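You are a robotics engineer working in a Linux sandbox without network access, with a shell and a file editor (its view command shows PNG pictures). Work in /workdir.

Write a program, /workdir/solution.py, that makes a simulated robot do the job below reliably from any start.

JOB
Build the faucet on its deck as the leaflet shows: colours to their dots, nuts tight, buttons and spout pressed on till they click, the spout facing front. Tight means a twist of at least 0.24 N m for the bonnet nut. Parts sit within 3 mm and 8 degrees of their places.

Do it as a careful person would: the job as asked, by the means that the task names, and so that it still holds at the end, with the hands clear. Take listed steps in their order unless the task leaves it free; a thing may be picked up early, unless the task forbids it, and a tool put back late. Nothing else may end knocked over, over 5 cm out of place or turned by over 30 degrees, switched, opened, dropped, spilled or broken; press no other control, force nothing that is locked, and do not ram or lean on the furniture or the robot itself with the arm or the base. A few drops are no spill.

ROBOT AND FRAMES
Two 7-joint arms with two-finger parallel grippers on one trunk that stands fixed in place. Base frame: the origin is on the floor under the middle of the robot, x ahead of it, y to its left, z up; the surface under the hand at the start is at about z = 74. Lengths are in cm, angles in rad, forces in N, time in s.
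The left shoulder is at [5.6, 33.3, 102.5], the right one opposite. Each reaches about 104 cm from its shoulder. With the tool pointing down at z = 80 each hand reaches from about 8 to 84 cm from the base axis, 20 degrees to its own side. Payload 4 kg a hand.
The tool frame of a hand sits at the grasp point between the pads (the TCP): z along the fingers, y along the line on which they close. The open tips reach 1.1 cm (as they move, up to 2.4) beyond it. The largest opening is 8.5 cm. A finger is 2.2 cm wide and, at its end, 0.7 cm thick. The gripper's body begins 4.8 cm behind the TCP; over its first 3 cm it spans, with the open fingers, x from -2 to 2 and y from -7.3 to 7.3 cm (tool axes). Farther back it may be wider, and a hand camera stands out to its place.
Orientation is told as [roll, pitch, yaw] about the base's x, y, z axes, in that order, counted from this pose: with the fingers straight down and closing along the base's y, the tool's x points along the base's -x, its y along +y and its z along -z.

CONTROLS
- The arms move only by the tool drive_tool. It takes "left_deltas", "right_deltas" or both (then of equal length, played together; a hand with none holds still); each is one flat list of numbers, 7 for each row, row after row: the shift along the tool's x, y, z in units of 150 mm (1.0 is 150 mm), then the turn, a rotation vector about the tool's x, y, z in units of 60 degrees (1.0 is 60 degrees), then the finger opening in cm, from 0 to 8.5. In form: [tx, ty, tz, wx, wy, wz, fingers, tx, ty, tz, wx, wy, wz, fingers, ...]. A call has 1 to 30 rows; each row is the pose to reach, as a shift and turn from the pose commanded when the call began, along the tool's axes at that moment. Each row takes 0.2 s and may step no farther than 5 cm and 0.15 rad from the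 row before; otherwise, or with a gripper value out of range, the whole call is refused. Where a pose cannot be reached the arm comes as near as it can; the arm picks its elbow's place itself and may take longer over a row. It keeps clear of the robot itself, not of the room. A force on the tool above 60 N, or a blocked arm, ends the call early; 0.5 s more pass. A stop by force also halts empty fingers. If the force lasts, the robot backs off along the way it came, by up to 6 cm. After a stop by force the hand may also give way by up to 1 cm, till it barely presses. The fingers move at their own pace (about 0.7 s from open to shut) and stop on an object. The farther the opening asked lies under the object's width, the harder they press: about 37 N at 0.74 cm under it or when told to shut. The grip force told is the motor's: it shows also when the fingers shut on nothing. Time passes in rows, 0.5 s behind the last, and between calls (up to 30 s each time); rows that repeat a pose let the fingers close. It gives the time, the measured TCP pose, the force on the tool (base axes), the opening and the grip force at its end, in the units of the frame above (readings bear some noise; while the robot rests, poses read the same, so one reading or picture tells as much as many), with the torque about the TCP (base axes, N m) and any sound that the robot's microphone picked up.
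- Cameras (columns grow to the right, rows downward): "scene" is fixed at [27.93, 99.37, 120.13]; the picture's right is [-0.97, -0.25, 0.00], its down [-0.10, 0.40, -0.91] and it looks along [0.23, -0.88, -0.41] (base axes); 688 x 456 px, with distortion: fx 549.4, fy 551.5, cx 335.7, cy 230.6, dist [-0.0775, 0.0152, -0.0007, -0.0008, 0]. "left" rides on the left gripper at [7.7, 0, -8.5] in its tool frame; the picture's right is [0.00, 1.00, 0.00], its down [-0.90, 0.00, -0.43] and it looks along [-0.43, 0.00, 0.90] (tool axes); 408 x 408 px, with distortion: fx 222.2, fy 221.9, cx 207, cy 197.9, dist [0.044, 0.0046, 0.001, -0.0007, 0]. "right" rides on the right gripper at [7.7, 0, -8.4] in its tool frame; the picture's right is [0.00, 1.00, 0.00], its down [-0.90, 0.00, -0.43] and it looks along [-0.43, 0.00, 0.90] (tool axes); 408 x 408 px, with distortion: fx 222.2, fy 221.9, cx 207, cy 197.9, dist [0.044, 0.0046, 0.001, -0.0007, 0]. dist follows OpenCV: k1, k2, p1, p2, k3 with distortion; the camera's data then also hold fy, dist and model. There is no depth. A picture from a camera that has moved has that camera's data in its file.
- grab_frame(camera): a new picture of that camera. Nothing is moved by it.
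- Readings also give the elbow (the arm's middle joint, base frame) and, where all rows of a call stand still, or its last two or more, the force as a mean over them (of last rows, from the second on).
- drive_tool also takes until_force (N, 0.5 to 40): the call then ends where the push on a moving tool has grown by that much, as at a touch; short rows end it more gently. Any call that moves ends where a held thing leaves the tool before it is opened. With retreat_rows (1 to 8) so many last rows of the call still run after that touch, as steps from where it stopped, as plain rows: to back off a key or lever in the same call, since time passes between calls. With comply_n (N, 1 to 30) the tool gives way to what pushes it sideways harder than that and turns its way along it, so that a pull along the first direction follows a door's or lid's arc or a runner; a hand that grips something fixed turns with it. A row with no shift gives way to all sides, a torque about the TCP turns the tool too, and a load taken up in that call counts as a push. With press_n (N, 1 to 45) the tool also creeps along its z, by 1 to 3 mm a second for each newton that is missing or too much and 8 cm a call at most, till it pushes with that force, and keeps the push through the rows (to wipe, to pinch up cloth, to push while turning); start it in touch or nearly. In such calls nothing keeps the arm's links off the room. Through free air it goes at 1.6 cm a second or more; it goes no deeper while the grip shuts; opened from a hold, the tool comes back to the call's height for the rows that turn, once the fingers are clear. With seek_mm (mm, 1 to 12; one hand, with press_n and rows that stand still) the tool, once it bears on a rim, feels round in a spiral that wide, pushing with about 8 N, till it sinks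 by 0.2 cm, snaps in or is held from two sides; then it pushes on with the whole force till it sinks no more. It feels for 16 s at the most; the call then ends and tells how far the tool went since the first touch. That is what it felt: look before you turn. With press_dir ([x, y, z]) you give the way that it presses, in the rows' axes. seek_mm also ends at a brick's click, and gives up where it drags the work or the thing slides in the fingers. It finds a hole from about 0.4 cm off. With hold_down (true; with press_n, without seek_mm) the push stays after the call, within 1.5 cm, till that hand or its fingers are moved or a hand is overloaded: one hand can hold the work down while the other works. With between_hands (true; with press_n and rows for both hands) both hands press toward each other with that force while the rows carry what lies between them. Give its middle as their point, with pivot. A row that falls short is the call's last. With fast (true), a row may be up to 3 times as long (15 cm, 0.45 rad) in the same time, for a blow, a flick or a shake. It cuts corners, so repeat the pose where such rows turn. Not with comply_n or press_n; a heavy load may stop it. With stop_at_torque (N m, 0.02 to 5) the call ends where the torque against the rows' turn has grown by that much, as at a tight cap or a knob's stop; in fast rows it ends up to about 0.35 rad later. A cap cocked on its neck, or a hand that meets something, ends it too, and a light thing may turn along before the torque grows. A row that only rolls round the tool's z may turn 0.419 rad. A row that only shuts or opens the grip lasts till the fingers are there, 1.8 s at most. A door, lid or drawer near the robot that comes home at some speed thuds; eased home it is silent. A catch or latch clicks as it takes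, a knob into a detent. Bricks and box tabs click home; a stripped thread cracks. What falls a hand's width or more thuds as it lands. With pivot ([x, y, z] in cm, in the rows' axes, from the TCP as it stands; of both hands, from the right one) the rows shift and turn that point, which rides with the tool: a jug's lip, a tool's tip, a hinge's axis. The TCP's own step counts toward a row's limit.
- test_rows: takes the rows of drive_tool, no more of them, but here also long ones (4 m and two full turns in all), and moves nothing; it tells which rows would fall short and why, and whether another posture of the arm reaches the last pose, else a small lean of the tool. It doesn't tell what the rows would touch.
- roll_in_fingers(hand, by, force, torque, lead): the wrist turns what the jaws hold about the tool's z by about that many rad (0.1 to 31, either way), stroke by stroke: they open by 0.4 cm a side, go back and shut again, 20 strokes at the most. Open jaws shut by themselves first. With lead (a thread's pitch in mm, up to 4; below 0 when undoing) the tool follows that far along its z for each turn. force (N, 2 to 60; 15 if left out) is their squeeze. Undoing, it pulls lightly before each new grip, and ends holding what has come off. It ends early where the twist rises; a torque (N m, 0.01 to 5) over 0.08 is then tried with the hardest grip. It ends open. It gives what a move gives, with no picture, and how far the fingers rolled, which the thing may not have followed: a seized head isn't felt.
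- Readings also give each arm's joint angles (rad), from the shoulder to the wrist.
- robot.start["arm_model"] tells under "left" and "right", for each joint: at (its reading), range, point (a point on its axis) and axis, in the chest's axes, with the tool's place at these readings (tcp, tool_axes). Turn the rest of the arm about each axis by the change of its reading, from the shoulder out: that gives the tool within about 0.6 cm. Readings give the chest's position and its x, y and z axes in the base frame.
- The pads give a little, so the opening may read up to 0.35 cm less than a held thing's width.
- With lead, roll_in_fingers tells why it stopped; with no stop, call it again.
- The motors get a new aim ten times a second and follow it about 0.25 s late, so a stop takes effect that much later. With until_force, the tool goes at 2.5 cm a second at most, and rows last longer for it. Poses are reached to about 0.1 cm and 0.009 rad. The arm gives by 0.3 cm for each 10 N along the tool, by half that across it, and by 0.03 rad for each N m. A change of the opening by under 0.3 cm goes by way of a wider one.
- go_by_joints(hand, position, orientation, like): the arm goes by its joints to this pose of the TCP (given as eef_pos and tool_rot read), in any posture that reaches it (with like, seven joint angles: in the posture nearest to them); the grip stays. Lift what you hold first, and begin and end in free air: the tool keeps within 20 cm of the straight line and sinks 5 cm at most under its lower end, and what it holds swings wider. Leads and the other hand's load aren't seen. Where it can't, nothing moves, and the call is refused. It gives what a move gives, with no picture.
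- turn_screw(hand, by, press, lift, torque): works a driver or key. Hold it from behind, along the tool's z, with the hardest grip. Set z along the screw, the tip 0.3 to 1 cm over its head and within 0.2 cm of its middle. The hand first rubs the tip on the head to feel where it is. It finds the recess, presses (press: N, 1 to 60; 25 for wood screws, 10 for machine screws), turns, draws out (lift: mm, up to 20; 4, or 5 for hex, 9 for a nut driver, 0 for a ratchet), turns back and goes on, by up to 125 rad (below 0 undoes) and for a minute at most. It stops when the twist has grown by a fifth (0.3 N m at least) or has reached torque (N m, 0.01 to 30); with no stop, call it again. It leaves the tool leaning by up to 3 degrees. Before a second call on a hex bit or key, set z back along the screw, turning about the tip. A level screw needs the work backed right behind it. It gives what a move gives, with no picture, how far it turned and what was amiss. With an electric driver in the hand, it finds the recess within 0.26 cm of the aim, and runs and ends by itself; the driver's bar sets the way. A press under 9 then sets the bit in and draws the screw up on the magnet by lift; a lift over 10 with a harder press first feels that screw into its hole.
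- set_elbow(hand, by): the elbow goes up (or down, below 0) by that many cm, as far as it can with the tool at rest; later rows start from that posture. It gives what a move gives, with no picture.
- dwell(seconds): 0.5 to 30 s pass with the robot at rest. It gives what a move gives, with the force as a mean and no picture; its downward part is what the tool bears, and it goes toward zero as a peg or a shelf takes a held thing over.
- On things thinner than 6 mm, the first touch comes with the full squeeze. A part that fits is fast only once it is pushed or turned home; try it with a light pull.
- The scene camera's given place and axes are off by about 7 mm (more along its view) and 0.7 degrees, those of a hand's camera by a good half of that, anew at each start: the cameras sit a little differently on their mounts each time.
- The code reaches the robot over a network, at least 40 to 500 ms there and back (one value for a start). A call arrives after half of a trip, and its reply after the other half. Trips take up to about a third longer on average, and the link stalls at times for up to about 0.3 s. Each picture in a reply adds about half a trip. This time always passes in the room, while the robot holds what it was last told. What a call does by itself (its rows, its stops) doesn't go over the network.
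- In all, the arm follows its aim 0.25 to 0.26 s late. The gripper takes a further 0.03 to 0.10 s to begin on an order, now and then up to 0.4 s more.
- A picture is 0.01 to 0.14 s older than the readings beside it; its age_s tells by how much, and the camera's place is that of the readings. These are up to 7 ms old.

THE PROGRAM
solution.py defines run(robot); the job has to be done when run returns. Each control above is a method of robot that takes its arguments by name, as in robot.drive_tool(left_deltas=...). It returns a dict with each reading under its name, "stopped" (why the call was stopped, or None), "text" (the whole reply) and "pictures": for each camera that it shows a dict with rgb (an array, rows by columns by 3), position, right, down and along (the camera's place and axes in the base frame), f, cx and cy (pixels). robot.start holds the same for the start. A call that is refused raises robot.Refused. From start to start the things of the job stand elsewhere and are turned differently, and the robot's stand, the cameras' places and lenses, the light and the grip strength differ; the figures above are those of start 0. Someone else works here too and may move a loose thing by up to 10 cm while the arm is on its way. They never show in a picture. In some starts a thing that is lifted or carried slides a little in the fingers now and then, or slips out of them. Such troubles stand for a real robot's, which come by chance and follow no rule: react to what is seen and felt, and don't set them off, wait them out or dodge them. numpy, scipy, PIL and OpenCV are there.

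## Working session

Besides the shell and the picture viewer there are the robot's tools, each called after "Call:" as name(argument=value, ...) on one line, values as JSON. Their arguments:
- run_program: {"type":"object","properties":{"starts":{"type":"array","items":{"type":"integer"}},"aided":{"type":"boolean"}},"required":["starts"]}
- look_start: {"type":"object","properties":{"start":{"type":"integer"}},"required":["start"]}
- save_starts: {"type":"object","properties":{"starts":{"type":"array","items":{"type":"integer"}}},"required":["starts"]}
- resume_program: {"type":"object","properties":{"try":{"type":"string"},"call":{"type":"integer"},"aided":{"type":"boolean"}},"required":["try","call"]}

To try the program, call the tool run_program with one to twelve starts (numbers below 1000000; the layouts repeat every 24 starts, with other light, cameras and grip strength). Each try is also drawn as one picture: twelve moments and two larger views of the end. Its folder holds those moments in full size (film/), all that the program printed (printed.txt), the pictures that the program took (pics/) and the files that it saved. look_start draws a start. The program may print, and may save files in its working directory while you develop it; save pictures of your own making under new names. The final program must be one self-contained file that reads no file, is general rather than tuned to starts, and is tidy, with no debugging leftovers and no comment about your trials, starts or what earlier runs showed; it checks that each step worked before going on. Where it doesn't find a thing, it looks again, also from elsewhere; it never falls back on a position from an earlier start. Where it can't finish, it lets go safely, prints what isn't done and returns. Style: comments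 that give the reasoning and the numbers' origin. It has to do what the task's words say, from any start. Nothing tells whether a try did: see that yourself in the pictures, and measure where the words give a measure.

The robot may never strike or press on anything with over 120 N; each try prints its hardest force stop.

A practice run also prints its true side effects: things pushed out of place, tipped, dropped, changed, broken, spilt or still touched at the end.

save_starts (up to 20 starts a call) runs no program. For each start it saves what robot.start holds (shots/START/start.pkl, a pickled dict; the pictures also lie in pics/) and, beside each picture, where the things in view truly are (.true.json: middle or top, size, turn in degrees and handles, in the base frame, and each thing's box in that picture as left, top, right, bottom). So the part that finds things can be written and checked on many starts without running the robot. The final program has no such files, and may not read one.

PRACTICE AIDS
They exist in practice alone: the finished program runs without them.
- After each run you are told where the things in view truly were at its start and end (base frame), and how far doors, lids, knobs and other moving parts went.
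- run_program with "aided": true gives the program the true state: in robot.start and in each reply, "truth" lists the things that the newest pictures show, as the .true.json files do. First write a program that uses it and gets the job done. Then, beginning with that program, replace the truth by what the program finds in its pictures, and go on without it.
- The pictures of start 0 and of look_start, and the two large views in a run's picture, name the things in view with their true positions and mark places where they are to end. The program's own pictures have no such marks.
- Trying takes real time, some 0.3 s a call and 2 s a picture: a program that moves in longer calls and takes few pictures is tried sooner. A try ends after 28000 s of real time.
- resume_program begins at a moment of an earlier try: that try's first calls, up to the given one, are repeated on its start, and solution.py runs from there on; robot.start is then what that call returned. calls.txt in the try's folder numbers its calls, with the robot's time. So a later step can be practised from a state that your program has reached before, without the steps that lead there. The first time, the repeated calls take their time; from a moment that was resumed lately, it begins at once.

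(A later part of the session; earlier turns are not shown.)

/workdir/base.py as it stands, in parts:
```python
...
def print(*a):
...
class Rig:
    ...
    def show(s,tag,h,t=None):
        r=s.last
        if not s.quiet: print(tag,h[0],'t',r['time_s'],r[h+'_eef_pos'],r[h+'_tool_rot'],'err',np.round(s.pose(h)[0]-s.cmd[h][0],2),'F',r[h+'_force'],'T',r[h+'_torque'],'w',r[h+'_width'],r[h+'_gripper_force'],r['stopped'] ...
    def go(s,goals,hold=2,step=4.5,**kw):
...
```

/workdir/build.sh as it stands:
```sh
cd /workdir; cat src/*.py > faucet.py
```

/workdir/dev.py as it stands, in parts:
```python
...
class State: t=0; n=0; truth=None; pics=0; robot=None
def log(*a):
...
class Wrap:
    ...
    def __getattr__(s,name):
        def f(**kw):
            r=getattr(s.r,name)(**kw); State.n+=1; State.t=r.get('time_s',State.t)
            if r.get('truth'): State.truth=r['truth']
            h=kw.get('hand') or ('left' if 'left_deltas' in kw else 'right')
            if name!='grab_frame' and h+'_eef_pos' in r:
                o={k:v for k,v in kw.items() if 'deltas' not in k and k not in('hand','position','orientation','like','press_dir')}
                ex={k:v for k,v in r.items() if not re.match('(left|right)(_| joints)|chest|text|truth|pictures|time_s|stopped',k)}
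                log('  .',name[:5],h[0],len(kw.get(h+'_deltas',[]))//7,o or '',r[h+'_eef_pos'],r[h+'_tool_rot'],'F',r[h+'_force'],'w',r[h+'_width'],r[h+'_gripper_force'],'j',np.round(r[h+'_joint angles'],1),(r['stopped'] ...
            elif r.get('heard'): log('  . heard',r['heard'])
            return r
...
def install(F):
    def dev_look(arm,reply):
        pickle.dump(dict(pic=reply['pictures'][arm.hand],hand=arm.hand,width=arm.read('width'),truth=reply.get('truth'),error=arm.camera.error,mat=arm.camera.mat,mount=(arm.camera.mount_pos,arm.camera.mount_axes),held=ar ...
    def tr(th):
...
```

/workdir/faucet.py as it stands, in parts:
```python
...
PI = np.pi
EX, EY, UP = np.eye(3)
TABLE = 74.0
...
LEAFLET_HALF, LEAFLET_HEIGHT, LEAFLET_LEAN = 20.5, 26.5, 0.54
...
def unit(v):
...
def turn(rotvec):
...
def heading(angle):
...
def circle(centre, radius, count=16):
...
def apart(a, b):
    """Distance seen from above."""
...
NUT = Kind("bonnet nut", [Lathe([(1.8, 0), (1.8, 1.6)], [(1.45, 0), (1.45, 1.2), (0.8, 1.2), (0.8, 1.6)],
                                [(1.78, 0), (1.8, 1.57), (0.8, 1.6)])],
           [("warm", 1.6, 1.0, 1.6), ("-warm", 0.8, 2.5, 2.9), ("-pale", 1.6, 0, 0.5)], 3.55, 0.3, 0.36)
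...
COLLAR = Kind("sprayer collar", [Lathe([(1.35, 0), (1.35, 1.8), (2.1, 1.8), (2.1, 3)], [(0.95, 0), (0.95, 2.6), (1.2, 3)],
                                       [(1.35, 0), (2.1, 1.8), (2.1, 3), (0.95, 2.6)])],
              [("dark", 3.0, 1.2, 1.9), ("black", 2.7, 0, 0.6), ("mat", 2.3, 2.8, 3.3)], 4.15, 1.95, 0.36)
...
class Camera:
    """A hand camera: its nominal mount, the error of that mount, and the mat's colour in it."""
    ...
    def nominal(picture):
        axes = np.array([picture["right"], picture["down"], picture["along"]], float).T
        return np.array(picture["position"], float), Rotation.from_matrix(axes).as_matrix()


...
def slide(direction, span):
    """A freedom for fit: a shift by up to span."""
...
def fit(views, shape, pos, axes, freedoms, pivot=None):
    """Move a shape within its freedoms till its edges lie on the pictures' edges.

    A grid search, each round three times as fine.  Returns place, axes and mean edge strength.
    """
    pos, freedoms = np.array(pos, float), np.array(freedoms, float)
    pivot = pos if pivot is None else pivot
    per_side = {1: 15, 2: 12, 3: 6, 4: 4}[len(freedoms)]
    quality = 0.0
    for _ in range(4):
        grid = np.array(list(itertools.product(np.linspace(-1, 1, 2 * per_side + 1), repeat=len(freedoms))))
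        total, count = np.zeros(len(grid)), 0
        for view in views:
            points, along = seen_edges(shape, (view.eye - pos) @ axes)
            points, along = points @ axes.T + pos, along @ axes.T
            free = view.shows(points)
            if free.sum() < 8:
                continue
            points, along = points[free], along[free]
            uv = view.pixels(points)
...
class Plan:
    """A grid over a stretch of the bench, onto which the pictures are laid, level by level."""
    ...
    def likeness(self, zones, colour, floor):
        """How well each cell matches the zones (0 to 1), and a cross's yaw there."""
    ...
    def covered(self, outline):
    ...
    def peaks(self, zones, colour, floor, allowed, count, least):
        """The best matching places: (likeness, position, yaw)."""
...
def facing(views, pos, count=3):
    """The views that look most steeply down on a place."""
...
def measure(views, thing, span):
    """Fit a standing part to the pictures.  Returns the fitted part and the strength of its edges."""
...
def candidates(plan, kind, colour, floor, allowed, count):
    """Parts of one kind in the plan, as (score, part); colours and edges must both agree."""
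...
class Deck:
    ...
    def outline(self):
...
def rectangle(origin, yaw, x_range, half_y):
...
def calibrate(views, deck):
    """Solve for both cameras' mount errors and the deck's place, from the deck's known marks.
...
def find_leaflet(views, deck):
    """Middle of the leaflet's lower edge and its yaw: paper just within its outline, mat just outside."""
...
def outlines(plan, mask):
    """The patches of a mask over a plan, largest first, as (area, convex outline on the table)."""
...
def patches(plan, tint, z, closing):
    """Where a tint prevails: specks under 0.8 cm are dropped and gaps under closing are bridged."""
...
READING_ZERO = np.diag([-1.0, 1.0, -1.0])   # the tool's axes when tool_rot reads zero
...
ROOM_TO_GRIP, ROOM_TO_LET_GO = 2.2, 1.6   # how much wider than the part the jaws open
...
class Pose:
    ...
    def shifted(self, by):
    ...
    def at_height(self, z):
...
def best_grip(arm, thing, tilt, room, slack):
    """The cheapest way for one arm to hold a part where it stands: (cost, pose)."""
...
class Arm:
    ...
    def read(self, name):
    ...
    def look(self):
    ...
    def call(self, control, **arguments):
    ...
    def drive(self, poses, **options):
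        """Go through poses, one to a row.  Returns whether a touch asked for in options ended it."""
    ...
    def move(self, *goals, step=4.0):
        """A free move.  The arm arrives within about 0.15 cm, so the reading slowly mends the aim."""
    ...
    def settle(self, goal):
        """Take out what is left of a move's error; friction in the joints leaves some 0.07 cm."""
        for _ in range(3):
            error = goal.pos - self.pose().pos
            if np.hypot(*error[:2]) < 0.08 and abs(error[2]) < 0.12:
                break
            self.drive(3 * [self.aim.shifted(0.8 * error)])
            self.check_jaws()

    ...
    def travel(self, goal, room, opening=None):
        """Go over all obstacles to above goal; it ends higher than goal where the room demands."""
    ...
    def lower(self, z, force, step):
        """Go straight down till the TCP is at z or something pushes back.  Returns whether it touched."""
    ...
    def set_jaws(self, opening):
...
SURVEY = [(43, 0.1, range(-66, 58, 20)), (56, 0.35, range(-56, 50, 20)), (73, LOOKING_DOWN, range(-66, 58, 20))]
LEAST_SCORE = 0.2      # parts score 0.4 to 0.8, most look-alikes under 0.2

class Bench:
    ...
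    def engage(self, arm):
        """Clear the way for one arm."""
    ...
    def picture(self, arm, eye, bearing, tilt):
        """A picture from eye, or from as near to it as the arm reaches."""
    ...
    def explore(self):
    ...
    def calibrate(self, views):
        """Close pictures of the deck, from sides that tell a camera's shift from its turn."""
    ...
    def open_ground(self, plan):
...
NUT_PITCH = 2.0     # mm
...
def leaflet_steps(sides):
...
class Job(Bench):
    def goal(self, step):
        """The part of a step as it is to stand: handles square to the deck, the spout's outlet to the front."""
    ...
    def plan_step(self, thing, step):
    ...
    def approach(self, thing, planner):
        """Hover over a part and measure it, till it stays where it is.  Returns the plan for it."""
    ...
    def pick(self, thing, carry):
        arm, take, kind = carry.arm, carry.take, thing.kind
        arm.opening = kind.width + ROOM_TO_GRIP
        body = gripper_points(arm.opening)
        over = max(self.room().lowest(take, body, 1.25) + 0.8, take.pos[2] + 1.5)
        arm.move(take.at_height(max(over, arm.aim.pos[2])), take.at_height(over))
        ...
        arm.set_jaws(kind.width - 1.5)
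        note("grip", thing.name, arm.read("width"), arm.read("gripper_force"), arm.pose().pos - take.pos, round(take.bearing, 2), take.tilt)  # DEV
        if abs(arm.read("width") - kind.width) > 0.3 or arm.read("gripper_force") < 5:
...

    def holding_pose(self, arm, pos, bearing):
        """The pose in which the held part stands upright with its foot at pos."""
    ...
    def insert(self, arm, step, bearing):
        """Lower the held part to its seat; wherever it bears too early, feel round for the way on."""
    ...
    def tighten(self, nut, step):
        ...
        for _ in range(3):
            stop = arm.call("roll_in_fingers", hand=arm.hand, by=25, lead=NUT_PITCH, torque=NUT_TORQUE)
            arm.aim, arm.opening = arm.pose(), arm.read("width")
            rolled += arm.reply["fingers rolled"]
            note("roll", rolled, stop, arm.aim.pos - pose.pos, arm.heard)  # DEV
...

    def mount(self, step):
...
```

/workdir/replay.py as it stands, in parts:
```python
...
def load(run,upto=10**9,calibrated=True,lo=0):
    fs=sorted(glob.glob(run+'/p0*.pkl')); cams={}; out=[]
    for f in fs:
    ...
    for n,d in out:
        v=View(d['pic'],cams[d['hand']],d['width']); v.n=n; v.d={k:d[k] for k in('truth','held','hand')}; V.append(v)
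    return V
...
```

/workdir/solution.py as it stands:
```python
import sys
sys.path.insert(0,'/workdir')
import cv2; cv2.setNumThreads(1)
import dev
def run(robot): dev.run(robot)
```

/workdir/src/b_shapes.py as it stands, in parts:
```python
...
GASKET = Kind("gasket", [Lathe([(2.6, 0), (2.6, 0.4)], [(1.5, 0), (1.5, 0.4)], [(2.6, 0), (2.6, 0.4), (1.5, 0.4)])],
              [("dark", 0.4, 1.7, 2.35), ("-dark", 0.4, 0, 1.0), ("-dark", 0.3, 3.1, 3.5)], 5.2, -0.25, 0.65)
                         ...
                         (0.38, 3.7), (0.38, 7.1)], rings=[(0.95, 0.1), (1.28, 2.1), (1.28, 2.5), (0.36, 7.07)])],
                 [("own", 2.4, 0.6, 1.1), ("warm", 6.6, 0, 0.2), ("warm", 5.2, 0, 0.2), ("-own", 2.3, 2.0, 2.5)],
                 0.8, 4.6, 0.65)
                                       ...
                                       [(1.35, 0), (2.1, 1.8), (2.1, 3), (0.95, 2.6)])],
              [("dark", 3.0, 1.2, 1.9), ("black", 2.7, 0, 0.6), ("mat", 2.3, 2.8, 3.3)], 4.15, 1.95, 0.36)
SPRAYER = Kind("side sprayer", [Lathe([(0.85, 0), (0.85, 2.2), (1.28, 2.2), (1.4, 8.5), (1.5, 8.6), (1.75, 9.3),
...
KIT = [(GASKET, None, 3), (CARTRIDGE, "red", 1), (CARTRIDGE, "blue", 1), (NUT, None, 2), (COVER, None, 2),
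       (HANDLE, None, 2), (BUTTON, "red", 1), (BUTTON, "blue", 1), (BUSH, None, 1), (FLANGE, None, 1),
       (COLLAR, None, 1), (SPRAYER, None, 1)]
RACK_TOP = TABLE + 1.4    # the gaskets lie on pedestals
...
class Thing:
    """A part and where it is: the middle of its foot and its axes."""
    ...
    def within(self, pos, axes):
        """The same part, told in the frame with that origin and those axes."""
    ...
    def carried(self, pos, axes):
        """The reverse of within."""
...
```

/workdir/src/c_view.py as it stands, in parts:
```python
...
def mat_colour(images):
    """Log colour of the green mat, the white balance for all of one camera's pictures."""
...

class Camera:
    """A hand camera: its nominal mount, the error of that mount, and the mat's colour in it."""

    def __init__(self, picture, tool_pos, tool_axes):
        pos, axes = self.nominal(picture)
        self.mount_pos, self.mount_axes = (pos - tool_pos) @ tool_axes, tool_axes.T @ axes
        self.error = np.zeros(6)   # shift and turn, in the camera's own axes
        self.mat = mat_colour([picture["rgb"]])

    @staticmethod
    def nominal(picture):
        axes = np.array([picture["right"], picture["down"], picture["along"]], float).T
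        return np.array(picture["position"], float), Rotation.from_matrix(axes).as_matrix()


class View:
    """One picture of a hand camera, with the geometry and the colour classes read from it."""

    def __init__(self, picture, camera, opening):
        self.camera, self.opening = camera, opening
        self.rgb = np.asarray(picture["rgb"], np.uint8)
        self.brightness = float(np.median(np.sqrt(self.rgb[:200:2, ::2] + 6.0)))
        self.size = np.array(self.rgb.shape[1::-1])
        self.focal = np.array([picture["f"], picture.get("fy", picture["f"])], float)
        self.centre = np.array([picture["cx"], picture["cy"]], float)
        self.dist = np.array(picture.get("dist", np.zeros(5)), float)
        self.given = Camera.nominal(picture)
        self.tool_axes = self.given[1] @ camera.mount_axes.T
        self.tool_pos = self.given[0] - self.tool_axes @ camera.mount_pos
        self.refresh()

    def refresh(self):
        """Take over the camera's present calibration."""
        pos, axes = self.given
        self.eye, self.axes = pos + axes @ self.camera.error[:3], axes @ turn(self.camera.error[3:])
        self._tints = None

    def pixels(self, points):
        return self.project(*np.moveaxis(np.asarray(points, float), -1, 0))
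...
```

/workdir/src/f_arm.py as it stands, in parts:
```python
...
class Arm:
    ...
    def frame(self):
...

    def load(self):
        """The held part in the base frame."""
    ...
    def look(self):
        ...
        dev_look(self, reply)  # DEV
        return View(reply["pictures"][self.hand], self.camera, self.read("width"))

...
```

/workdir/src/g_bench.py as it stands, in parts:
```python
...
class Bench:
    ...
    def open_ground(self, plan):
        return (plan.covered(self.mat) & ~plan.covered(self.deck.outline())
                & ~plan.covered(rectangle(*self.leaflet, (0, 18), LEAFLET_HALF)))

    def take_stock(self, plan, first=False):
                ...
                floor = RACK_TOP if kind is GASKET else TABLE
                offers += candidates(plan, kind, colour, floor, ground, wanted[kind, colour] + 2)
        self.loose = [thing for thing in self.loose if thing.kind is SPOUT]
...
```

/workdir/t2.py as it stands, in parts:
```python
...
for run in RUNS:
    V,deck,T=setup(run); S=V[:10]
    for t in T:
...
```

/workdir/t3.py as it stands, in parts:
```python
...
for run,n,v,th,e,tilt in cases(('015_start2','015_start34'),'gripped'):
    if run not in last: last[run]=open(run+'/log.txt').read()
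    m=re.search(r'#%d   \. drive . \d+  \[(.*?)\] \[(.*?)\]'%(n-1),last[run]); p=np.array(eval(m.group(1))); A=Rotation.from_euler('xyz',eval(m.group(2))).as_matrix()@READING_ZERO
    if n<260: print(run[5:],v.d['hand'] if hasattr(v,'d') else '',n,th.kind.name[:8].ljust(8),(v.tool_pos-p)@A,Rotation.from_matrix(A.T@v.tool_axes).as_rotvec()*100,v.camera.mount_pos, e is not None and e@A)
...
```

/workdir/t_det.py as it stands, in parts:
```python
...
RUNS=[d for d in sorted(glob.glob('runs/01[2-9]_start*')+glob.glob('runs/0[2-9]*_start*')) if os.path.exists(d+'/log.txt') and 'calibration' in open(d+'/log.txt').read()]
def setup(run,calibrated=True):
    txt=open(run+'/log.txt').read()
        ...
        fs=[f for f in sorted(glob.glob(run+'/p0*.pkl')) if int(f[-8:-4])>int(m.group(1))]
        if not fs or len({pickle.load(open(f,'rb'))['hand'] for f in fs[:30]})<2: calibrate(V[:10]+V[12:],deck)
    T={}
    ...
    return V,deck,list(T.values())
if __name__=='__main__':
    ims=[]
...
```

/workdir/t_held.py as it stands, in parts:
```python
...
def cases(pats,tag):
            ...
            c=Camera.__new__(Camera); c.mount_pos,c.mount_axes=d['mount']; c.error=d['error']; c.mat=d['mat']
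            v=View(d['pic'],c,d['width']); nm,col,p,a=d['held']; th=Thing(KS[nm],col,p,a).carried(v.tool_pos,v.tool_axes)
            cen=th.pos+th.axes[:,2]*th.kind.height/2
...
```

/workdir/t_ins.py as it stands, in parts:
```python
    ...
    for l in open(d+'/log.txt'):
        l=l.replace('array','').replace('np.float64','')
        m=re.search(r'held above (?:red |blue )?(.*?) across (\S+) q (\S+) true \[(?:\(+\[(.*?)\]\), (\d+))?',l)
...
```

```bash
cd /workdir; cat > t4.py <<'E'
from replay import *
np.set_printoptions(precision=3)
for run in sorted(glob.glob('runs/015_*'))[:6]:
    txt=open(run+'/log.txt').read(); D={'left':[],'right':[]}
    for f in sorted(glob.glob(run+'/p0*.pkl')):
        n=int(f[-8:-4]); d=pickle.load(open(f,'rb'))
        m=re.search(r'#%d   \. drive %s \d+  \[(.*?)\] \[(.*?)\]'%(n-1,d['hand'][0]),txt)
        if not m: continue
        p=np.array(eval(m.group(1))); A=Rotation.from_euler('xyz',eval(m.group(2))).as_matrix()@READING_ZERO
        c,C=Camera.nominal(d['pic']); D[d['hand']].append((p,A,c,C))
    for h,L in D.items():
        M=np.vstack([np.c_[np.eye(3),A] for p,A,c,C in L]); b=np.concatenate([c-p for p,A,c,C in L]); x=np.linalg.lstsq(M,b,rcond=None)[0]; r=(M@x-b).reshape(-1,3)
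        C0=np.array([[0,1,0],[-0.9025,0,-0.4307],[-0.4307,0,0.9025]]).T
        b2=np.concatenate([Rotation.from_matrix(C@(A@C0).T).as_rotvec() for p,A,c,C in L]); x2=np.linalg.lstsq(M,b2,rcond=None)[0]; r2=(M@x2-b2).reshape(-1,3)
        print(run[5:],h[0],len(L),'bias',x[:3],'mount',x[3:],'sd',r.std(0),'| rot',x2[:3]*1e3//0.1/10,x2[3:]*1e3//0.1/10,'sd',r2.std(0)*1e3//0.1/10)
print(repr(d['pic']['position']),d['pic']['position'].tolist(),d['pic']['right'].tolist())
E
python3 t4.py
```

```text
015_start25 l 50 bias [0.029 0.012 0.018] mount [ 7.683 -0.004 -8.463] sd [0.014 0.015 0.018] | rot [ 0.1 -0.8 -1.5] [ 0.1  1.  -0.4] sd [0.6 0.4 0.5]
015_start25 r 53 bias [0.01  0.053 0.003] mount [ 7.754  0.002 -8.436] sd [0.022 0.018 0.017] | rot [ 0.3 -1.5 -2.2] [ 0.2  0.  -1.1] sd [0.6 0.7 0.6]
015_start26 l 59 bias [-0.031  0.002  0.024] mount [ 7.687  0.009 -8.465] sd [0.017 0.018 0.017] | rot [ 0.2  0.4 -0.2] [-0.2  0.5  0.1] sd [0.7 0.6 0.6]
015_start26 r 64 bias [-0.046 -0.064 -0.001] mount [ 7.696 -0.006 -8.47 ] sd [0.015 0.017 0.018] | rot [ 0.6  0.1 -0.2] [-0.4  0.  -0.2] sd [0.6 0.5 0.6]
015_start29 l 48 bias [ 0.031 -0.037  0.011] mount [ 7.683 -0.001 -8.476] sd [0.019 0.015 0.024] | rot [1.2 0.1 0. ] [-0.3  0.2  0.7] sd [0.6 0.6 0.6]
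015_start29 r 59 bias [ 0.09  -0.014  0.015] mount [ 7.69   0.006 -8.464] sd [0.013 0.018 0.02 ] | rot [ 1.3  0.2 -1. ] [ 0.1  0.6 -0.2] sd [0.7 0.5 0.6]
015_start32 l 44 bias [ 0.041 -0.001  0.045] mount [ 7.676 -0.003 -8.448] sd [0.016 0.027 0.018] | rot [ 1.2 -0.6 -2.1] [ 0.   0.2 -0.4] sd [0.5 0.6 0.6]
015_start32 r 62 bias [0.048 0.06  0.016] mount [ 7.685 -0.002 -8.458] sd [0.018 0.018 0.016] | rot [ 1.2 -0.4 -2.5] [ 0.1  0.4 -0.8] sd [0.6 0.6 0.7]
015_start33 l 21 bias [ 0.005 -0.045  0.048] mount [ 7.688 -0.01  -8.443] sd [0.021 0.02  0.027] | rot [ 2.3 -0.7 -0.9] [-0.2  0.2 -1.4] sd [0.4 0.7 0.7]
015_start33 r 29 bias [ 0.064 -0.045  0.019] mount [ 7.684 -0.009 -8.458] sd [0.017 0.015 0.018] | rot [ 2.1 -1.  -0.1] [-0.2  0.1 -0.6] sd [0.7 0.6 0.6]
015_start34 l 46 bias [-0.055  0.022  0.066] mount [ 7.699 -0.    -8.428] sd [0.013 0.015 0.016] | rot [ 1.5  0.8 -0.3] [-0.3  0.  -0.8] sd [0.5 0.5 0.5]
015_start34 r 58 bias [-0.093 -0.023  0.016] mount [ 7.683  0.006 -8.461] sd [0.013 0.017 0.016] | rot [ 1.   1.2 -0.1] [ 0.1  0.5 -0.4] sd [0.6 0.5 0.6]
array([ 50.34, -13.23, 109.97]) [50.34, -13.23, 109.97] [-0.0039, -1.0, -0.0023]
```

```bash
cd /workdir; cat > t5.py <<'E'
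from t_held import *
txt={}; rows=[]
for run,n,v,th,e,tilt in cases(('012','013','015'),'gripped'):
    if e is None or tilt>10: continue
    if run not in txt: txt[run]=open(run+'/log.txt').read()
    m=[m for m in re.finditer(r'#%d   \. drive . \d+  \[(.*?)\] \[(.*?)\]'%(n-1),txt[run])]
    if not m: continue
    p=np.array(eval(m[0].group(1))); A=Rotation.from_euler('xyz',eval(m[0].group(2))).as_matrix()@READING_ZERO
    true=th.pos+e; th=th.within(v.tool_pos,v.tool_axes).carried(p,A)
    tool=v.given[0]-A@[7.69,0,-8.46]
    y=A[:,1]; x=unit(np.cross(UP,y)); x*=np.sign(x@A[:,0])
    th2=replace(th,pos=th.pos+y*((tool-p)@y))
    p1,a,q=fit([v],th.kind.shape,th2.pos,th.axes,[slide(x,0.35)])
    rows.append((run,th.kind.name,x,y,true-th.pos,true-th2.pos,true-p1,tool-p,(p1-th2.pos)@x))
import collections
for lab,i in(('reading',4),('cam y',5),('cam y + fit x',6)):
    print(lab,'x sd %.3f y sd %.3f'%(np.std([r[i]@r[2] for r in rows]),np.std([r[i]@r[3] for r in rows])))
    mean={run:np.mean([r[i] for r in rows if r[0]==run],0) for run in txt}
    print('   per-run mean removed: x %.3f y %.3f'%(np.std([(r[i]-mean[r[0]])@r[2] for r in rows]),np.std([(r[i]-mean[r[0]])@r[3] for r in rows])))
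    print('   ',' '.join('%s %.2f/%.2f'%(k.split()[-1][:5],np.mean(z),np.std(z)) for k in sorted({r[1] for r in rows}) for z in [[(r[i]-mean[r[0]])@r[2] for r in rows if r[1]==k]]))
print('corr of y error with frame offset',np.polyfit([r[7]@r[3] for r in rows],[r[4]@r[3] for r in rows],1))
E
python3 t5.py
```

```text
reading x sd 0.064 y sd 0.043
   per-run mean removed: x 0.056 y 0.044
    nut 0.01/0.04 cartr 0.00/0.05 handl -0.01/0.05 gaske -0.02/0.05 butto 0.03/0.03 spray 0.01/0.05 flang 0.05/0.04 colla 0.02/0.04 bush 0.02/0.06 cover -0.05/0.06
cam y x sd 0.064 y sd 0.061
   per-run mean removed: x 0.055 y 0.045
    nut 0.01/0.04 cartr 0.00/0.04 handl -0.00/0.06 gaske -0.02/0.04 butto 0.03/0.03 spray 0.01/0.05 flang 0.05/0.04 colla 0.02/0.04 bush 0.02/0.06 cover -0.05/0.06
cam y + fit x x sd 0.074 y sd 0.061
   per-run mean removed: x 0.054 y 0.046
    nut 0.00/0.04 cartr -0.01/0.04 handl -0.02/0.04 gaske 0.02/0.05 butto -0.00/0.03 spray 0.02/0.06 flang 0.02/0.03 colla 0.01/0.04 bush 0.04/0.08 cover -0.02/0.07
corr of y error with frame offset [ 0.12 -0.  ]
```

```bash
cd /workdir; cat > ed.py <<'E'
def sub(f,a,b):
    f='/workdir/'+f; s=open(f).read(); assert s.count(a)==1,(f,s.count(a),a); open(f,'w').write(s.replace(a,b))
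def between(f,a,b,new):
    f='/workdir/'+f; s=open(f).read(); i=s.index(a); j=s.index(b,i) if b else len(s); open(f,'w').write(s[:i]+new+s[j:])
E
python3 - <<'E'
from ed import *
between('src/c_view.py','class Camera:','    def pixels','''class Camera:
    """A hand camera: its nominal mount, the error of that mount, and the mat's colour in it."""

    def __init__(self, picture, tool_pos, tool_axes):
        axes = np.array([picture["right"], picture["down"], picture["along"]], float).T
        self.mount_pos = (np.array(picture["position"]) - tool_pos) @ tool_axes
        self.mount_axes = tool_axes.T @ Rotation.from_matrix(axes).as_matrix()
        self.error = np.zeros(6)   # shift and turn, in the camera's own axes
        self.mat = mat_colour([picture["rgb"]])


class View:
    """One picture of a hand camera, with the geometry and the colour classes read from it.

    Its place is taken from the tool's readings, so that what is seen and what is gripped share one frame.
    """

    def __init__(self, picture, camera, opening, tool_pos, tool_axes):
        self.camera, self.opening, self.tool_pos, self.tool_axes = camera, opening, tool_pos, tool_axes
        self.rgb = np.asarray(picture["rgb"], np.uint8)
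        self.brightness = float(np.median(np.sqrt(self.rgb[:200:2, ::2] + 6.0)))
        self.size = np.array(self.rgb.shape[1::-1])
        self.focal = np.array([picture["f"], picture.get("fy", picture["f"])], float)
        self.centre = np.array([picture["cx"], picture["cy"]], float)
        self.dist = np.array(picture.get("dist", np.zeros(5)), float)
        self.refresh()

    def refresh(self):
        """Take over the camera's present calibration."""
        camera, axes = self.camera, self.tool_axes @ self.camera.mount_axes
        self.eye = self.tool_pos + self.tool_axes @ camera.mount_pos + axes @ camera.error[:3]
        self.axes = axes @ turn(camera.error[3:])
        self._tints = None

''')
sub('src/f_arm.py','self.camera, self.read("width"))','self.camera, self.read("width"), *self.frame())')
sub('dev.py',"hand=arm.hand,width","hand=arm.hand,frame=arm.frame(),keys=list(reply),width")
sub('replay.py',"v=View(d['pic'],cams[d['hand']],d['width'])","v=mkview(d,cams[d['hand']])")
sub('replay.py',"def load(","""def mkview(d,c):
    if 'frame' not in d:
        p=d['pic']; A=Rotation.from_matrix(np.array([p['right'],p['down'],p['along']]).T).as_matrix()@c.mount_axes.T
        d['frame']=(p['position']-A@c.mount_pos,A)
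    return View(d['pic'],c,d['width'],*d['frame'])
def load(""")
sub('t_held.py',"View(d['pic'],c,d['width'])","mkview(d,c)")
between('t_det.py',"RUNS=","def setup","RUNS=[d for d in sorted(glob.glob('runs/01[5-9]_start*')+glob.glob('runs/0[2-9]*_start*')) if os.path.exists(d+'/log.txt') and ' calibration' in open(d+'/log.txt').read()]\n")
sub('t_det.py',"calibrate(V[:10]+V[12:],deck)","calibrate(V[:20]+V[22:],deck)")
sub('t_det.py',"V[:12]","V[:22]")
sub('t2.py',"S=V[:10]","S=V[:20]")
E
sh build.sh; python3 t2.py
```

```text
gasket 30 median 0.58 [0.99 1.   0.98] err90 0.1
    0.54 015_start32 [ 73.  -20.4] [0.99 1.   0.94] 0.57 0.1
    0.55 015_start29 [71.  -3.3] [0.99 1.   0.97] 0.57 0.07
    0.56 015_start38 [ 69.8 -13.2] [0.99 1.   0.97] 0.58 0.06
cartridge 20 median 0.43 [0.89 0.99 0.78 0.98] err90 0.12
    0.23 015_start29 [69.5  5.5] [0.87 0.79 0.4  0.97] 0.44 0.02
    0.32 015_start26 [51.2 36.6] [0.85 0.79 0.58 0.99] 0.52 0.08
    0.33 015_start36 [42.2  9.7] [0.88 0.57 0.65 0.98] 0.58 0.07
valve cover 20 median 0.42 [0.98 1.   1.  ] err90 0.15
    0.38 015_start25 [42.2 26.7] [0.79 0.99 1.  ] 0.45 0.05
    0.39 015_start26 [47.4 26. ] [0.94 1.   1.  ] 0.41 0.15
    0.40 015_start36 [83.6 33. ] [0.89 1.   1.  ] 0.43 0.14
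cross handle 20 median 0.44 [1. 1. 1.] err90 0.12
    0.36 015_start36 [ 70.  -34.8] [0.76 1.   1.  ] 0.43 0.12
    0.39 015_start35 [ 83.4 -43.8] [0.99 1.   1.  ] 0.39 0.06
    0.40 015_start35 [ 49.5 -52.4] [1. 1. 1.] 0.4 0.14
spout flange 10 median 0.52 [0.89 0.94 1.  ] err90 0.11
    0.35 015_start36 [ 38.9 -39.1] [0.6  0.73 1.  ] 0.6 0.09
    0.39 015_start32 [40.1 -9.2] [0.9  0.54 1.  ] 0.62 0.08
    0.50 015_start26 [ 44.6 -27.9] [0.94 0.9  1.  ] 0.56 0.02
swivel bush 10 median 0.71 [0.95 1.   0.99] err90 0.11
    0.51 015_start29 [ 63.2 -59.9] [0.89 1.   0.83] 0.63 0.11
    0.69 015_start34 [ 80.  -40.1] [0.85 1.   0.99] 0.77 0.14
    0.70 015_start36 [ 77.7 -45.8] [0.97 1.   1.  ] 0.71 0.05
sprayer collar 10 median 0.37 [0.86 0.74 1.  ] err90 0.13
    0.25 015_start36 [ 58.9 -50.1] [0.9  0.46 0.99] 0.46 0.13
    0.29 015_start33 [ 45.3 -26. ] [0.65 0.7  1.  ] 0.49 0.05
    0.32 015_start34 [ 60.2 -36.8] [0.85 0.63 0.84] 0.54 0.03
side sprayer 10 median 0.51 [1.   0.97 1.   0.99] err90 0.07
    0.47 015_start25 [ 49.3 -10.4] [1.   0.94 1.   0.91] 0.51 0.04
    0.49 015_start32 [ 79.8 -41.2] [1.   0.98 1.   0.95] 0.5 0.07
    0.49 015_start38 [ 69.9 -71.5] [1.   0.84 1.   0.99] 0.54 0.04
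bonnet nut 15 median 0.71 [1. 1. 1.] err90 0.1
    0.62 015_start26 [64.9 17.1] [0.78 0.99 1.  ] 0.73 0.07
    0.62 015_start25 [67.4 30.7] [0.81 1.   1.  ] 0.72 0.09
    0.63 015_start36 [70.1  5.1] [0.8  0.99 0.99] 0.73 0.13
index button 10 median 0.62 [1. 1. 1.] err90 0.12
    0.56 015_start29 [68.1 34.7] [1. 1. 1.] 0.56 0.07
    0.59 015_start34 [74.6 28.7] [1. 1. 1.] 0.59 0.05
    0.61 015_start32 [57.2 33.6] [0.99 1.   1.  ] 0.61 0.17
```

```bash
cd /workdir; grep -E "stock|rejected|missing|leaflet" runs/015_start26/log.txt | awk '$2=="#66"' | sed 's/array//g; s/np.float64//g' | cut -c1-200 | grep -E "cover|rejec|missing|leaf|bush"; cp runs/015_start26/room.png v/a.png
```

```text
 158.1 #66 stock swivel bush 0.74 [ 70.81 -25.61  74.  ] 0.0
 158.1 #66 stock valve cover 0.39 [47.25 26.02 74.  ] 0.0
 158.1 #66   rejected blue index button 0.27 [51.3  36.33 74.  ]
 158.1 #66   rejected red index button 0.26 [67.86 22.09 74.  ]
 158.1 #66   rejected bonnet nut 0.16 [ 71.29 -16.09  74.  ]
 158.1 #66 missing [('valve cover', None, 1)]
 158.1 #66 leaflet (([77.77, -8.54, 74.  ]), (0.0)) fixtures [(([ 56.2, -55.4]), ([ 67. , -48.6]), 76.4), (([ 52.6, -45.2]), ([ 57.4, -31.8]), 76.4), (([52.6, 15.2]), ([57.2, 27.6]), 76.4), (([ 67.8, 
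```

View /workdir/v/a.png

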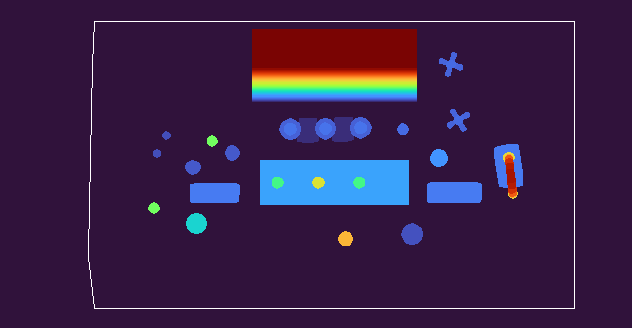

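```bash
cd /workdir; cat > t6.py <<'E'
from t_det import *
def bench(V,deck):
    b=Job.__new__(Job); b.loose=[];b.mounted=[];b.pedestals=[]; b.deck=deck; b.fixtures=[]
    plan=Plan(V[:20],*BENCH); b.mat=outlines(plan, patches(plan, "mat", TABLE, 1.0))[0][1]; b.leaflet=find_leaflet(V[:20],deck)[:2]
    return b,plan
if __name__=='__main__':
    V,deck,T=setup('runs/015_start26'); b,plan=bench(V,deck)
    for p in plan.peaks(COVER.zones,None,TABLE,b.open_ground(plan),8,0.15):
        vs=facing(plan.views,p[1]+4.7*UP); th,q=measure(vs,Thing(COVER,None,p[1],np.eye(3)),0.6); print(round(p[0],2),p[1],th.pos,round(q,2))
    sc,_=plan.likeness(COVER.zones,None,TABLE); i,j=((np.array([75.3,18.7])-plan.low)/0.2).astype(int); print(sc[i-6:i+7:2,j-6:j+7:2])
E
python3 t6.py
```

```text
0.96 [47.4 26.  74. ] [47.25 26.02 74.  ] 0.41
0.95 [ 97.8 -51.6  74. ] [ 98.19 -52.31  74.  ] 0.05
0.95 [ 97.8 -55.2  74. ] [ 98.18 -54.5   74.  ] 0.04
0.95 [ 97.8 -49.   74. ] [ 98.23 -48.42  74.  ] 0.05
0.95 [ 97.8 -61.4  74. ] [ 98.18 -61.73  74.  ] 0.05
0.95 [75.2 18.8 74. ] [75.24 18.61 74.  ] 0.45
0.95 [ 97.8 -57.8  74. ] [ 98.12 -57.58  74.  ] 0.04
0.94 [ 97.8 -46.4  74. ] [ 98.08 -45.69  74.  ] 0.07
[[0.5  0.53 0.56 0.57 0.56 0.53 0.5 ]
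 [0.54 0.61 0.67 0.7  0.69 0.63 0.56]
 [0.59 0.69 0.79 0.84 0.82 0.73 0.61]
 [0.62 0.74 0.86 0.94 0.91 0.78 0.64]
 [0.61 0.73 0.84 0.91 0.88 0.76 0.63]
 [0.58 0.67 0.75 0.8  0.78 0.69 0.59]
 [0.54 0.59 0.65 0.68 0.66 0.6  0.54]]
```

```bash
cd /workdir; python3 - <<'E'
from ed import *
sub('src/b_shapes.py','''("warm", 6.6, 0, 0.2), ("warm", 5.2, 0, 0.2), ''','''("warm", 6.4, 0, 0.2), ''')
sub('src/b_shapes.py','''[("dark", 3.0, 1.2, 1.9), ("black", 2.7, 0, 0.6), ("mat", 2.3, 2.8, 3.3)]''','''[("-mat", 3.0, 1.2, 1.9), ("dark", 2.8, 0.8, 1.9), ("mat", 2.3, 2.8, 3.3)]''')
sub('src/g_bench.py','''        return (plan.covered(self.mat) & ~plan.covered(self.deck.outline())
                & ~plan.covered(rectangle(*self.leaflet, (0, 18), LEAFLET_HALF)))
''','''        """Where a part can lie: on the mat, 2 cm within its edge, but not under the deck or the leaflet."""
        mat = cv2.erode(plan.covered(self.mat).astype(np.uint8), np.ones((21, 21), np.uint8), borderValue=0) > 0
        return mat & ~plan.covered(self.deck.outline()) & ~plan.covered(rectangle(*self.leaflet, (0, 18), LEAFLET_HALF))
''')
sub('src/g_bench.py','wanted[kind, colour] + 2','wanted[kind, colour] + 4')
E
sh build.sh; cat > t7.py <<'E'
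from t6 import *
K={k.name:k for k,c,n in KIT}; K['base gasket']=GASKET
G={};B={}
for run in RUNS:
    V,deck,T=setup(run); b,plan=bench(V,deck); ground=b.open_ground(plan)
    for kind,col,cnt in KIT:
        for s,th in candidates(plan,kind,col,RACK_TOP if kind is GASKET else TABLE,ground,cnt+4):
            near=sorted(T,key=lambda t:apart(t['centre'],th.pos))[0]; d=apart(near['centre'],th.pos)
            ok=d<0.6 and kind.name in near['name'] and (not col or col in near['name'])
            (G if ok else B).setdefault(kind.name,[]).append((round(s,2),run[9:],near['name'] if d<3 else tuple(th.pos[:2].round().tolist())))
for k in G: print(k,len(G[k]),[x[:2] for x in sorted(G[k])[:2]],'\n     false',sorted(B.get(k,[]),key=lambda x:-x[0])[:4])
E
python3 t7.py
```

```text
gasket 30 [(np.float64(0.54), 'start32'), (np.float64(0.55), 'start29')] 
     false [(np.float64(0.14), 'start36', 'spout flange'), (np.float64(0.11), 'start32', 'cross handle'), (np.float64(0.1), 'start38', 'cross handle'), (np.float64(0.08), 'start29', 'cross handle')]
cartridge 20 [(np.float64(0.34), 'start29'), (np.float64(0.38), 'start36')] 
     false []
bonnet nut 15 [(np.float64(0.62), 'start26'), (np.float64(0.63), 'start25')] 
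     false [(np.float64(0.73), 'start44', (65.0, 21.0)), (np.float64(0.72), 'start33', (68.0, 8.0)), (np.float64(0.7), 'start34', (66.0, 19.0)), (np.float64(0.69), 'start35', (71.0, 14.0))]
valve cover 20 [(np.float64(0.38), 'start25'), (np.float64(0.39), 'start26')] 
     false [(np.float64(0.2), 'start32', 'spout flange'), (np.float64(0.13), 'start32', 'cross handle'), (np.float64(0.12), 'start25', 'cross handle'), (np.float64(0.12), 'start29', 'cross handle')]
cross handle 20 [(np.float64(0.37), 'start36'), (np.float64(0.39), 'start35')] 
     false [(np.float64(0.1), 'start26', 'spout flange'), (np.float64(0.1), 'start35', 'spout flange'), (np.float64(0.1), 'start35', 'spout flange'), (np.float64(0.09), 'start25', 'spout flange')]
index button 10 [(np.float64(0.56), 'start29'), (np.float64(0.59), 'start34')] 
     false [(np.float64(0.6), 'start35', (78.0, 26.0)), (np.float64(0.59), 'start36', (57.0, 32.0)), (np.float64(0.58), 'start32', (62.0, 19.0)), (np.float64(0.58), 'start44', (68.0, 38.0))]
swivel bush 10 [(np.float64(0.51), 'start29'), (np.float64(0.69), 'start25')] 
     false [(np.float64(0.15), 'start34', 'spout flange'), (np.float64(0.15), 'start36', 'valve cover'), (np.float64(0.15), 'start38', 'spout flange'), (np.float64(0.14), 'start25', 'valve cover')]
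spout flange 10 [(np.float64(0.37), 'start36'), (np.float64(0.39), 'start32')] 
     false [(np.float64(0.11), 'start25', 'cross handle'), (np.float64(0.11), 'start32', 'cross handle'), (np.float64(0.11), 'start33', 'cross handle'), (np.float64(0.1), 'start25', 'cross handle')]
sprayer collar 10 [(np.float64(0.39), 'start33'), (np.float64(0.39), 'start44')] 
     false [(np.float64(0.15), 'start36', 'spout flange'), (np.float64(0.13), 'start26', 'spout flange'), (np.float64(0.13), 'start32', 'spout flange'), (np.float64(0.1), 'start25', 'base gasket')]
side sprayer 10 [(np.float64(0.47), 'start25'), (np.float64(0.49), 'start32')] 
     false [(np.float64(0.13), 'start33', (30.0, -64.0)), (np.float64(0.1), 'start29', (30.0, -64.0)), (np.float64(0.09), 'start26', (55.0, 51.0)), (np.float64(0.09), 'start26', (60.0, 51.0))]
```

```bash
cd /workdir; python3 - <<'E'
from ed import *
sub('dev.py',"'w',r[h+'_width']","'T',r[h+'_torque'],'w',r[h+'_width']")
sub('src/g_bench.py','LEAST_SCORE = 0.2      # parts score 0.4 to 0.8, most look-alikes under 0.2','LEAST_SCORE = 0.22     # parts score 0.35 to 0.8, look-alikes under 0.2')
sub('src/f_arm.py','''        for _ in range(3):
            error = goal.pos - self.pose().pos
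            if np.hypot(*error[:2]) < 0.08 and abs(error[2]) < 0.12:''','''        for _ in range(4):
            error = goal.pos - self.pose().pos
            if np.hypot(*error[:2]) < 0.05 and abs(error[2]) < 0.12:''')
E
sh build.sh; cat > wrapper_exp.py <<'E'
import sys,os
sys.path.insert(0,'/workdir')
import cv2; cv2.setNumThreads(1)
import dev, faucet as F, numpy as np
from faucet import *
from dev import log
def nut(robot):
    j=F.Job(robot); j.explore(); steps=leaflet_steps(j.deck.sides)
    def tighten(nut,step):
        room=j.room(site=step.site)
        cost,pose,arm=min(((*best_grip(a,nut,0.0,room,ROOM_TO_GRIP),a) for a in j.arms),key=lambda o:o[0])
        j.engage(arm); arm.travel(pose,j.room(),opening=NUT.width+ROOM_TO_GRIP); arm.lower(pose.pos[2],4,0.5); arm.settle(pose)
        for _ in range(3):
            stop=arm.call("roll_in_fingers",hand=arm.hand,by=25,lead=NUT_PITCH,torque=0.12); arm.aim,arm.opening=arm.pose(),arm.read("width")
            log('!roll',arm.reply['text'].split('\n')[0][:200],stop,arm.reply['fingers rolled'])
            if stop: break
        arm.move(replace(arm.aim,bearing=pose.bearing+0.8)); arm.settle(replace(arm.aim,pos=pose.pos-0.3*UP))
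        arm.set_jaws(0)
        for k in range(14):
            arm.drive([replace(arm.aim,bearing=arm.aim.bearing-0.06*i) for i in (1,2,2,2,2,2)])
            a=arm.read('torque'); arm.call('dwell',seconds=1.0); b=arm.read('torque'); arm.call('dwell',seconds=1.0)
            log('!turn',k,round(arm.pose().bearing-pose.bearing,3),a,b,arm.read('torque'),arm.read('force'),arm.read('gripper_force'),arm.heard)
            if a[2]>0.5: break
        log('!text',arm.reply['text'])
        arm.set_jaws(5.5); arm.move(arm.aim.shifted(8*UP),step=2.0); arm.look()
    j.tighten=tighten
    j.mount(steps[3]); j.mount(steps[4])
def collar(robot):
    j=F.Job(robot); j.explore(); step=leaflet_steps(j.deck.sides)[-2]
    th=[t for t in j.loose if t.kind is COLLAR][0]
    carry=j.approach(th,lambda p:j.plan_step(p,step)); j.pick(th,carry); arm=carry.arm; goal=j.goal(step)
    seated=j.holding_pose(arm,goal.pos,carry.put.bearing); over=seated.shifted(2.1*UP)
    arm.travel(over,j.room())
    high=lambda:arm.load().pos[2]-goal.pos[2]
    for k in range(14):
        off=0.17*heading(seated.bearing+(k//2)*2*PI/7) if k else 0*UP
        arm.move(over.shifted(off)); arm.settle(over.shifted(off)); e=arm.pose().pos-seated.pos
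        arm.lower(seated.pos[2]-0.4,3,0.15); h0=high(); n=0
        if h0>0.45:
            if k%2:
                arm.drive([arm.aim],press_n=4,seek_mm=3); arm.aim=arm.pose(); n=arm.reply['stopped']; arm.lower(seated.pos[2]-0.4,4,0.15)
            else:
                for n,nd in enumerate([*circle(0*UP,0.12,6),*circle(0*UP,0.22,10)]):
                    arm.settle(over.shifted(off+nd)); arm.lower(seated.pos[2]-0.4,3,0.15)
                    if high()<0.45: break
        h1=high(); e1=arm.pose().pos-seated.pos
        arm.move(arm.aim.at_height(over.pos[2]+0.3),step=0.6); dev.State.truth=None; arm.look()
        log('!collar',k,'seek' if k%2 else 'peck',e[:2],'%.2f %.2f'%(h0,h1),e1[:2],n,[(t['tilt']) for t in dev.State.truth or [] if 'collar' in t['name']])
        if h1>0.45 and abs(h1-1.8)>0.15: break
def run(robot): dev.run(robot,nut if int(os.getcwd().split('start')[-1])%24 in(9,14) else collar)
E
cp wrapper_exp.py solution.py; grep -o "^.\{0,12\}start" runs/015_start33/calls.txt | head -1; ls runs/015_start33 | grep -v pkl
```

```text
calls.txt
film
film.png
log.txt
pics
printed.txt
room.png
solution.py
```

```bash
cd /workdir; python3 - <<'E'
from ed import *
between('wrapper_exp.py','def run(robot)',None,'''def run(robot):
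    c=[t['centre'] for t in robot.start['truth'] if 'deck' in t['name']][0]
    dev.run(robot,nut if min(apart(c,(56.5,-6.2)),apart(c,(58.3,-18)))<0.3 else collar)
''')
E
cp wrapper_exp.py solution.py
```

```text
(no output)
```

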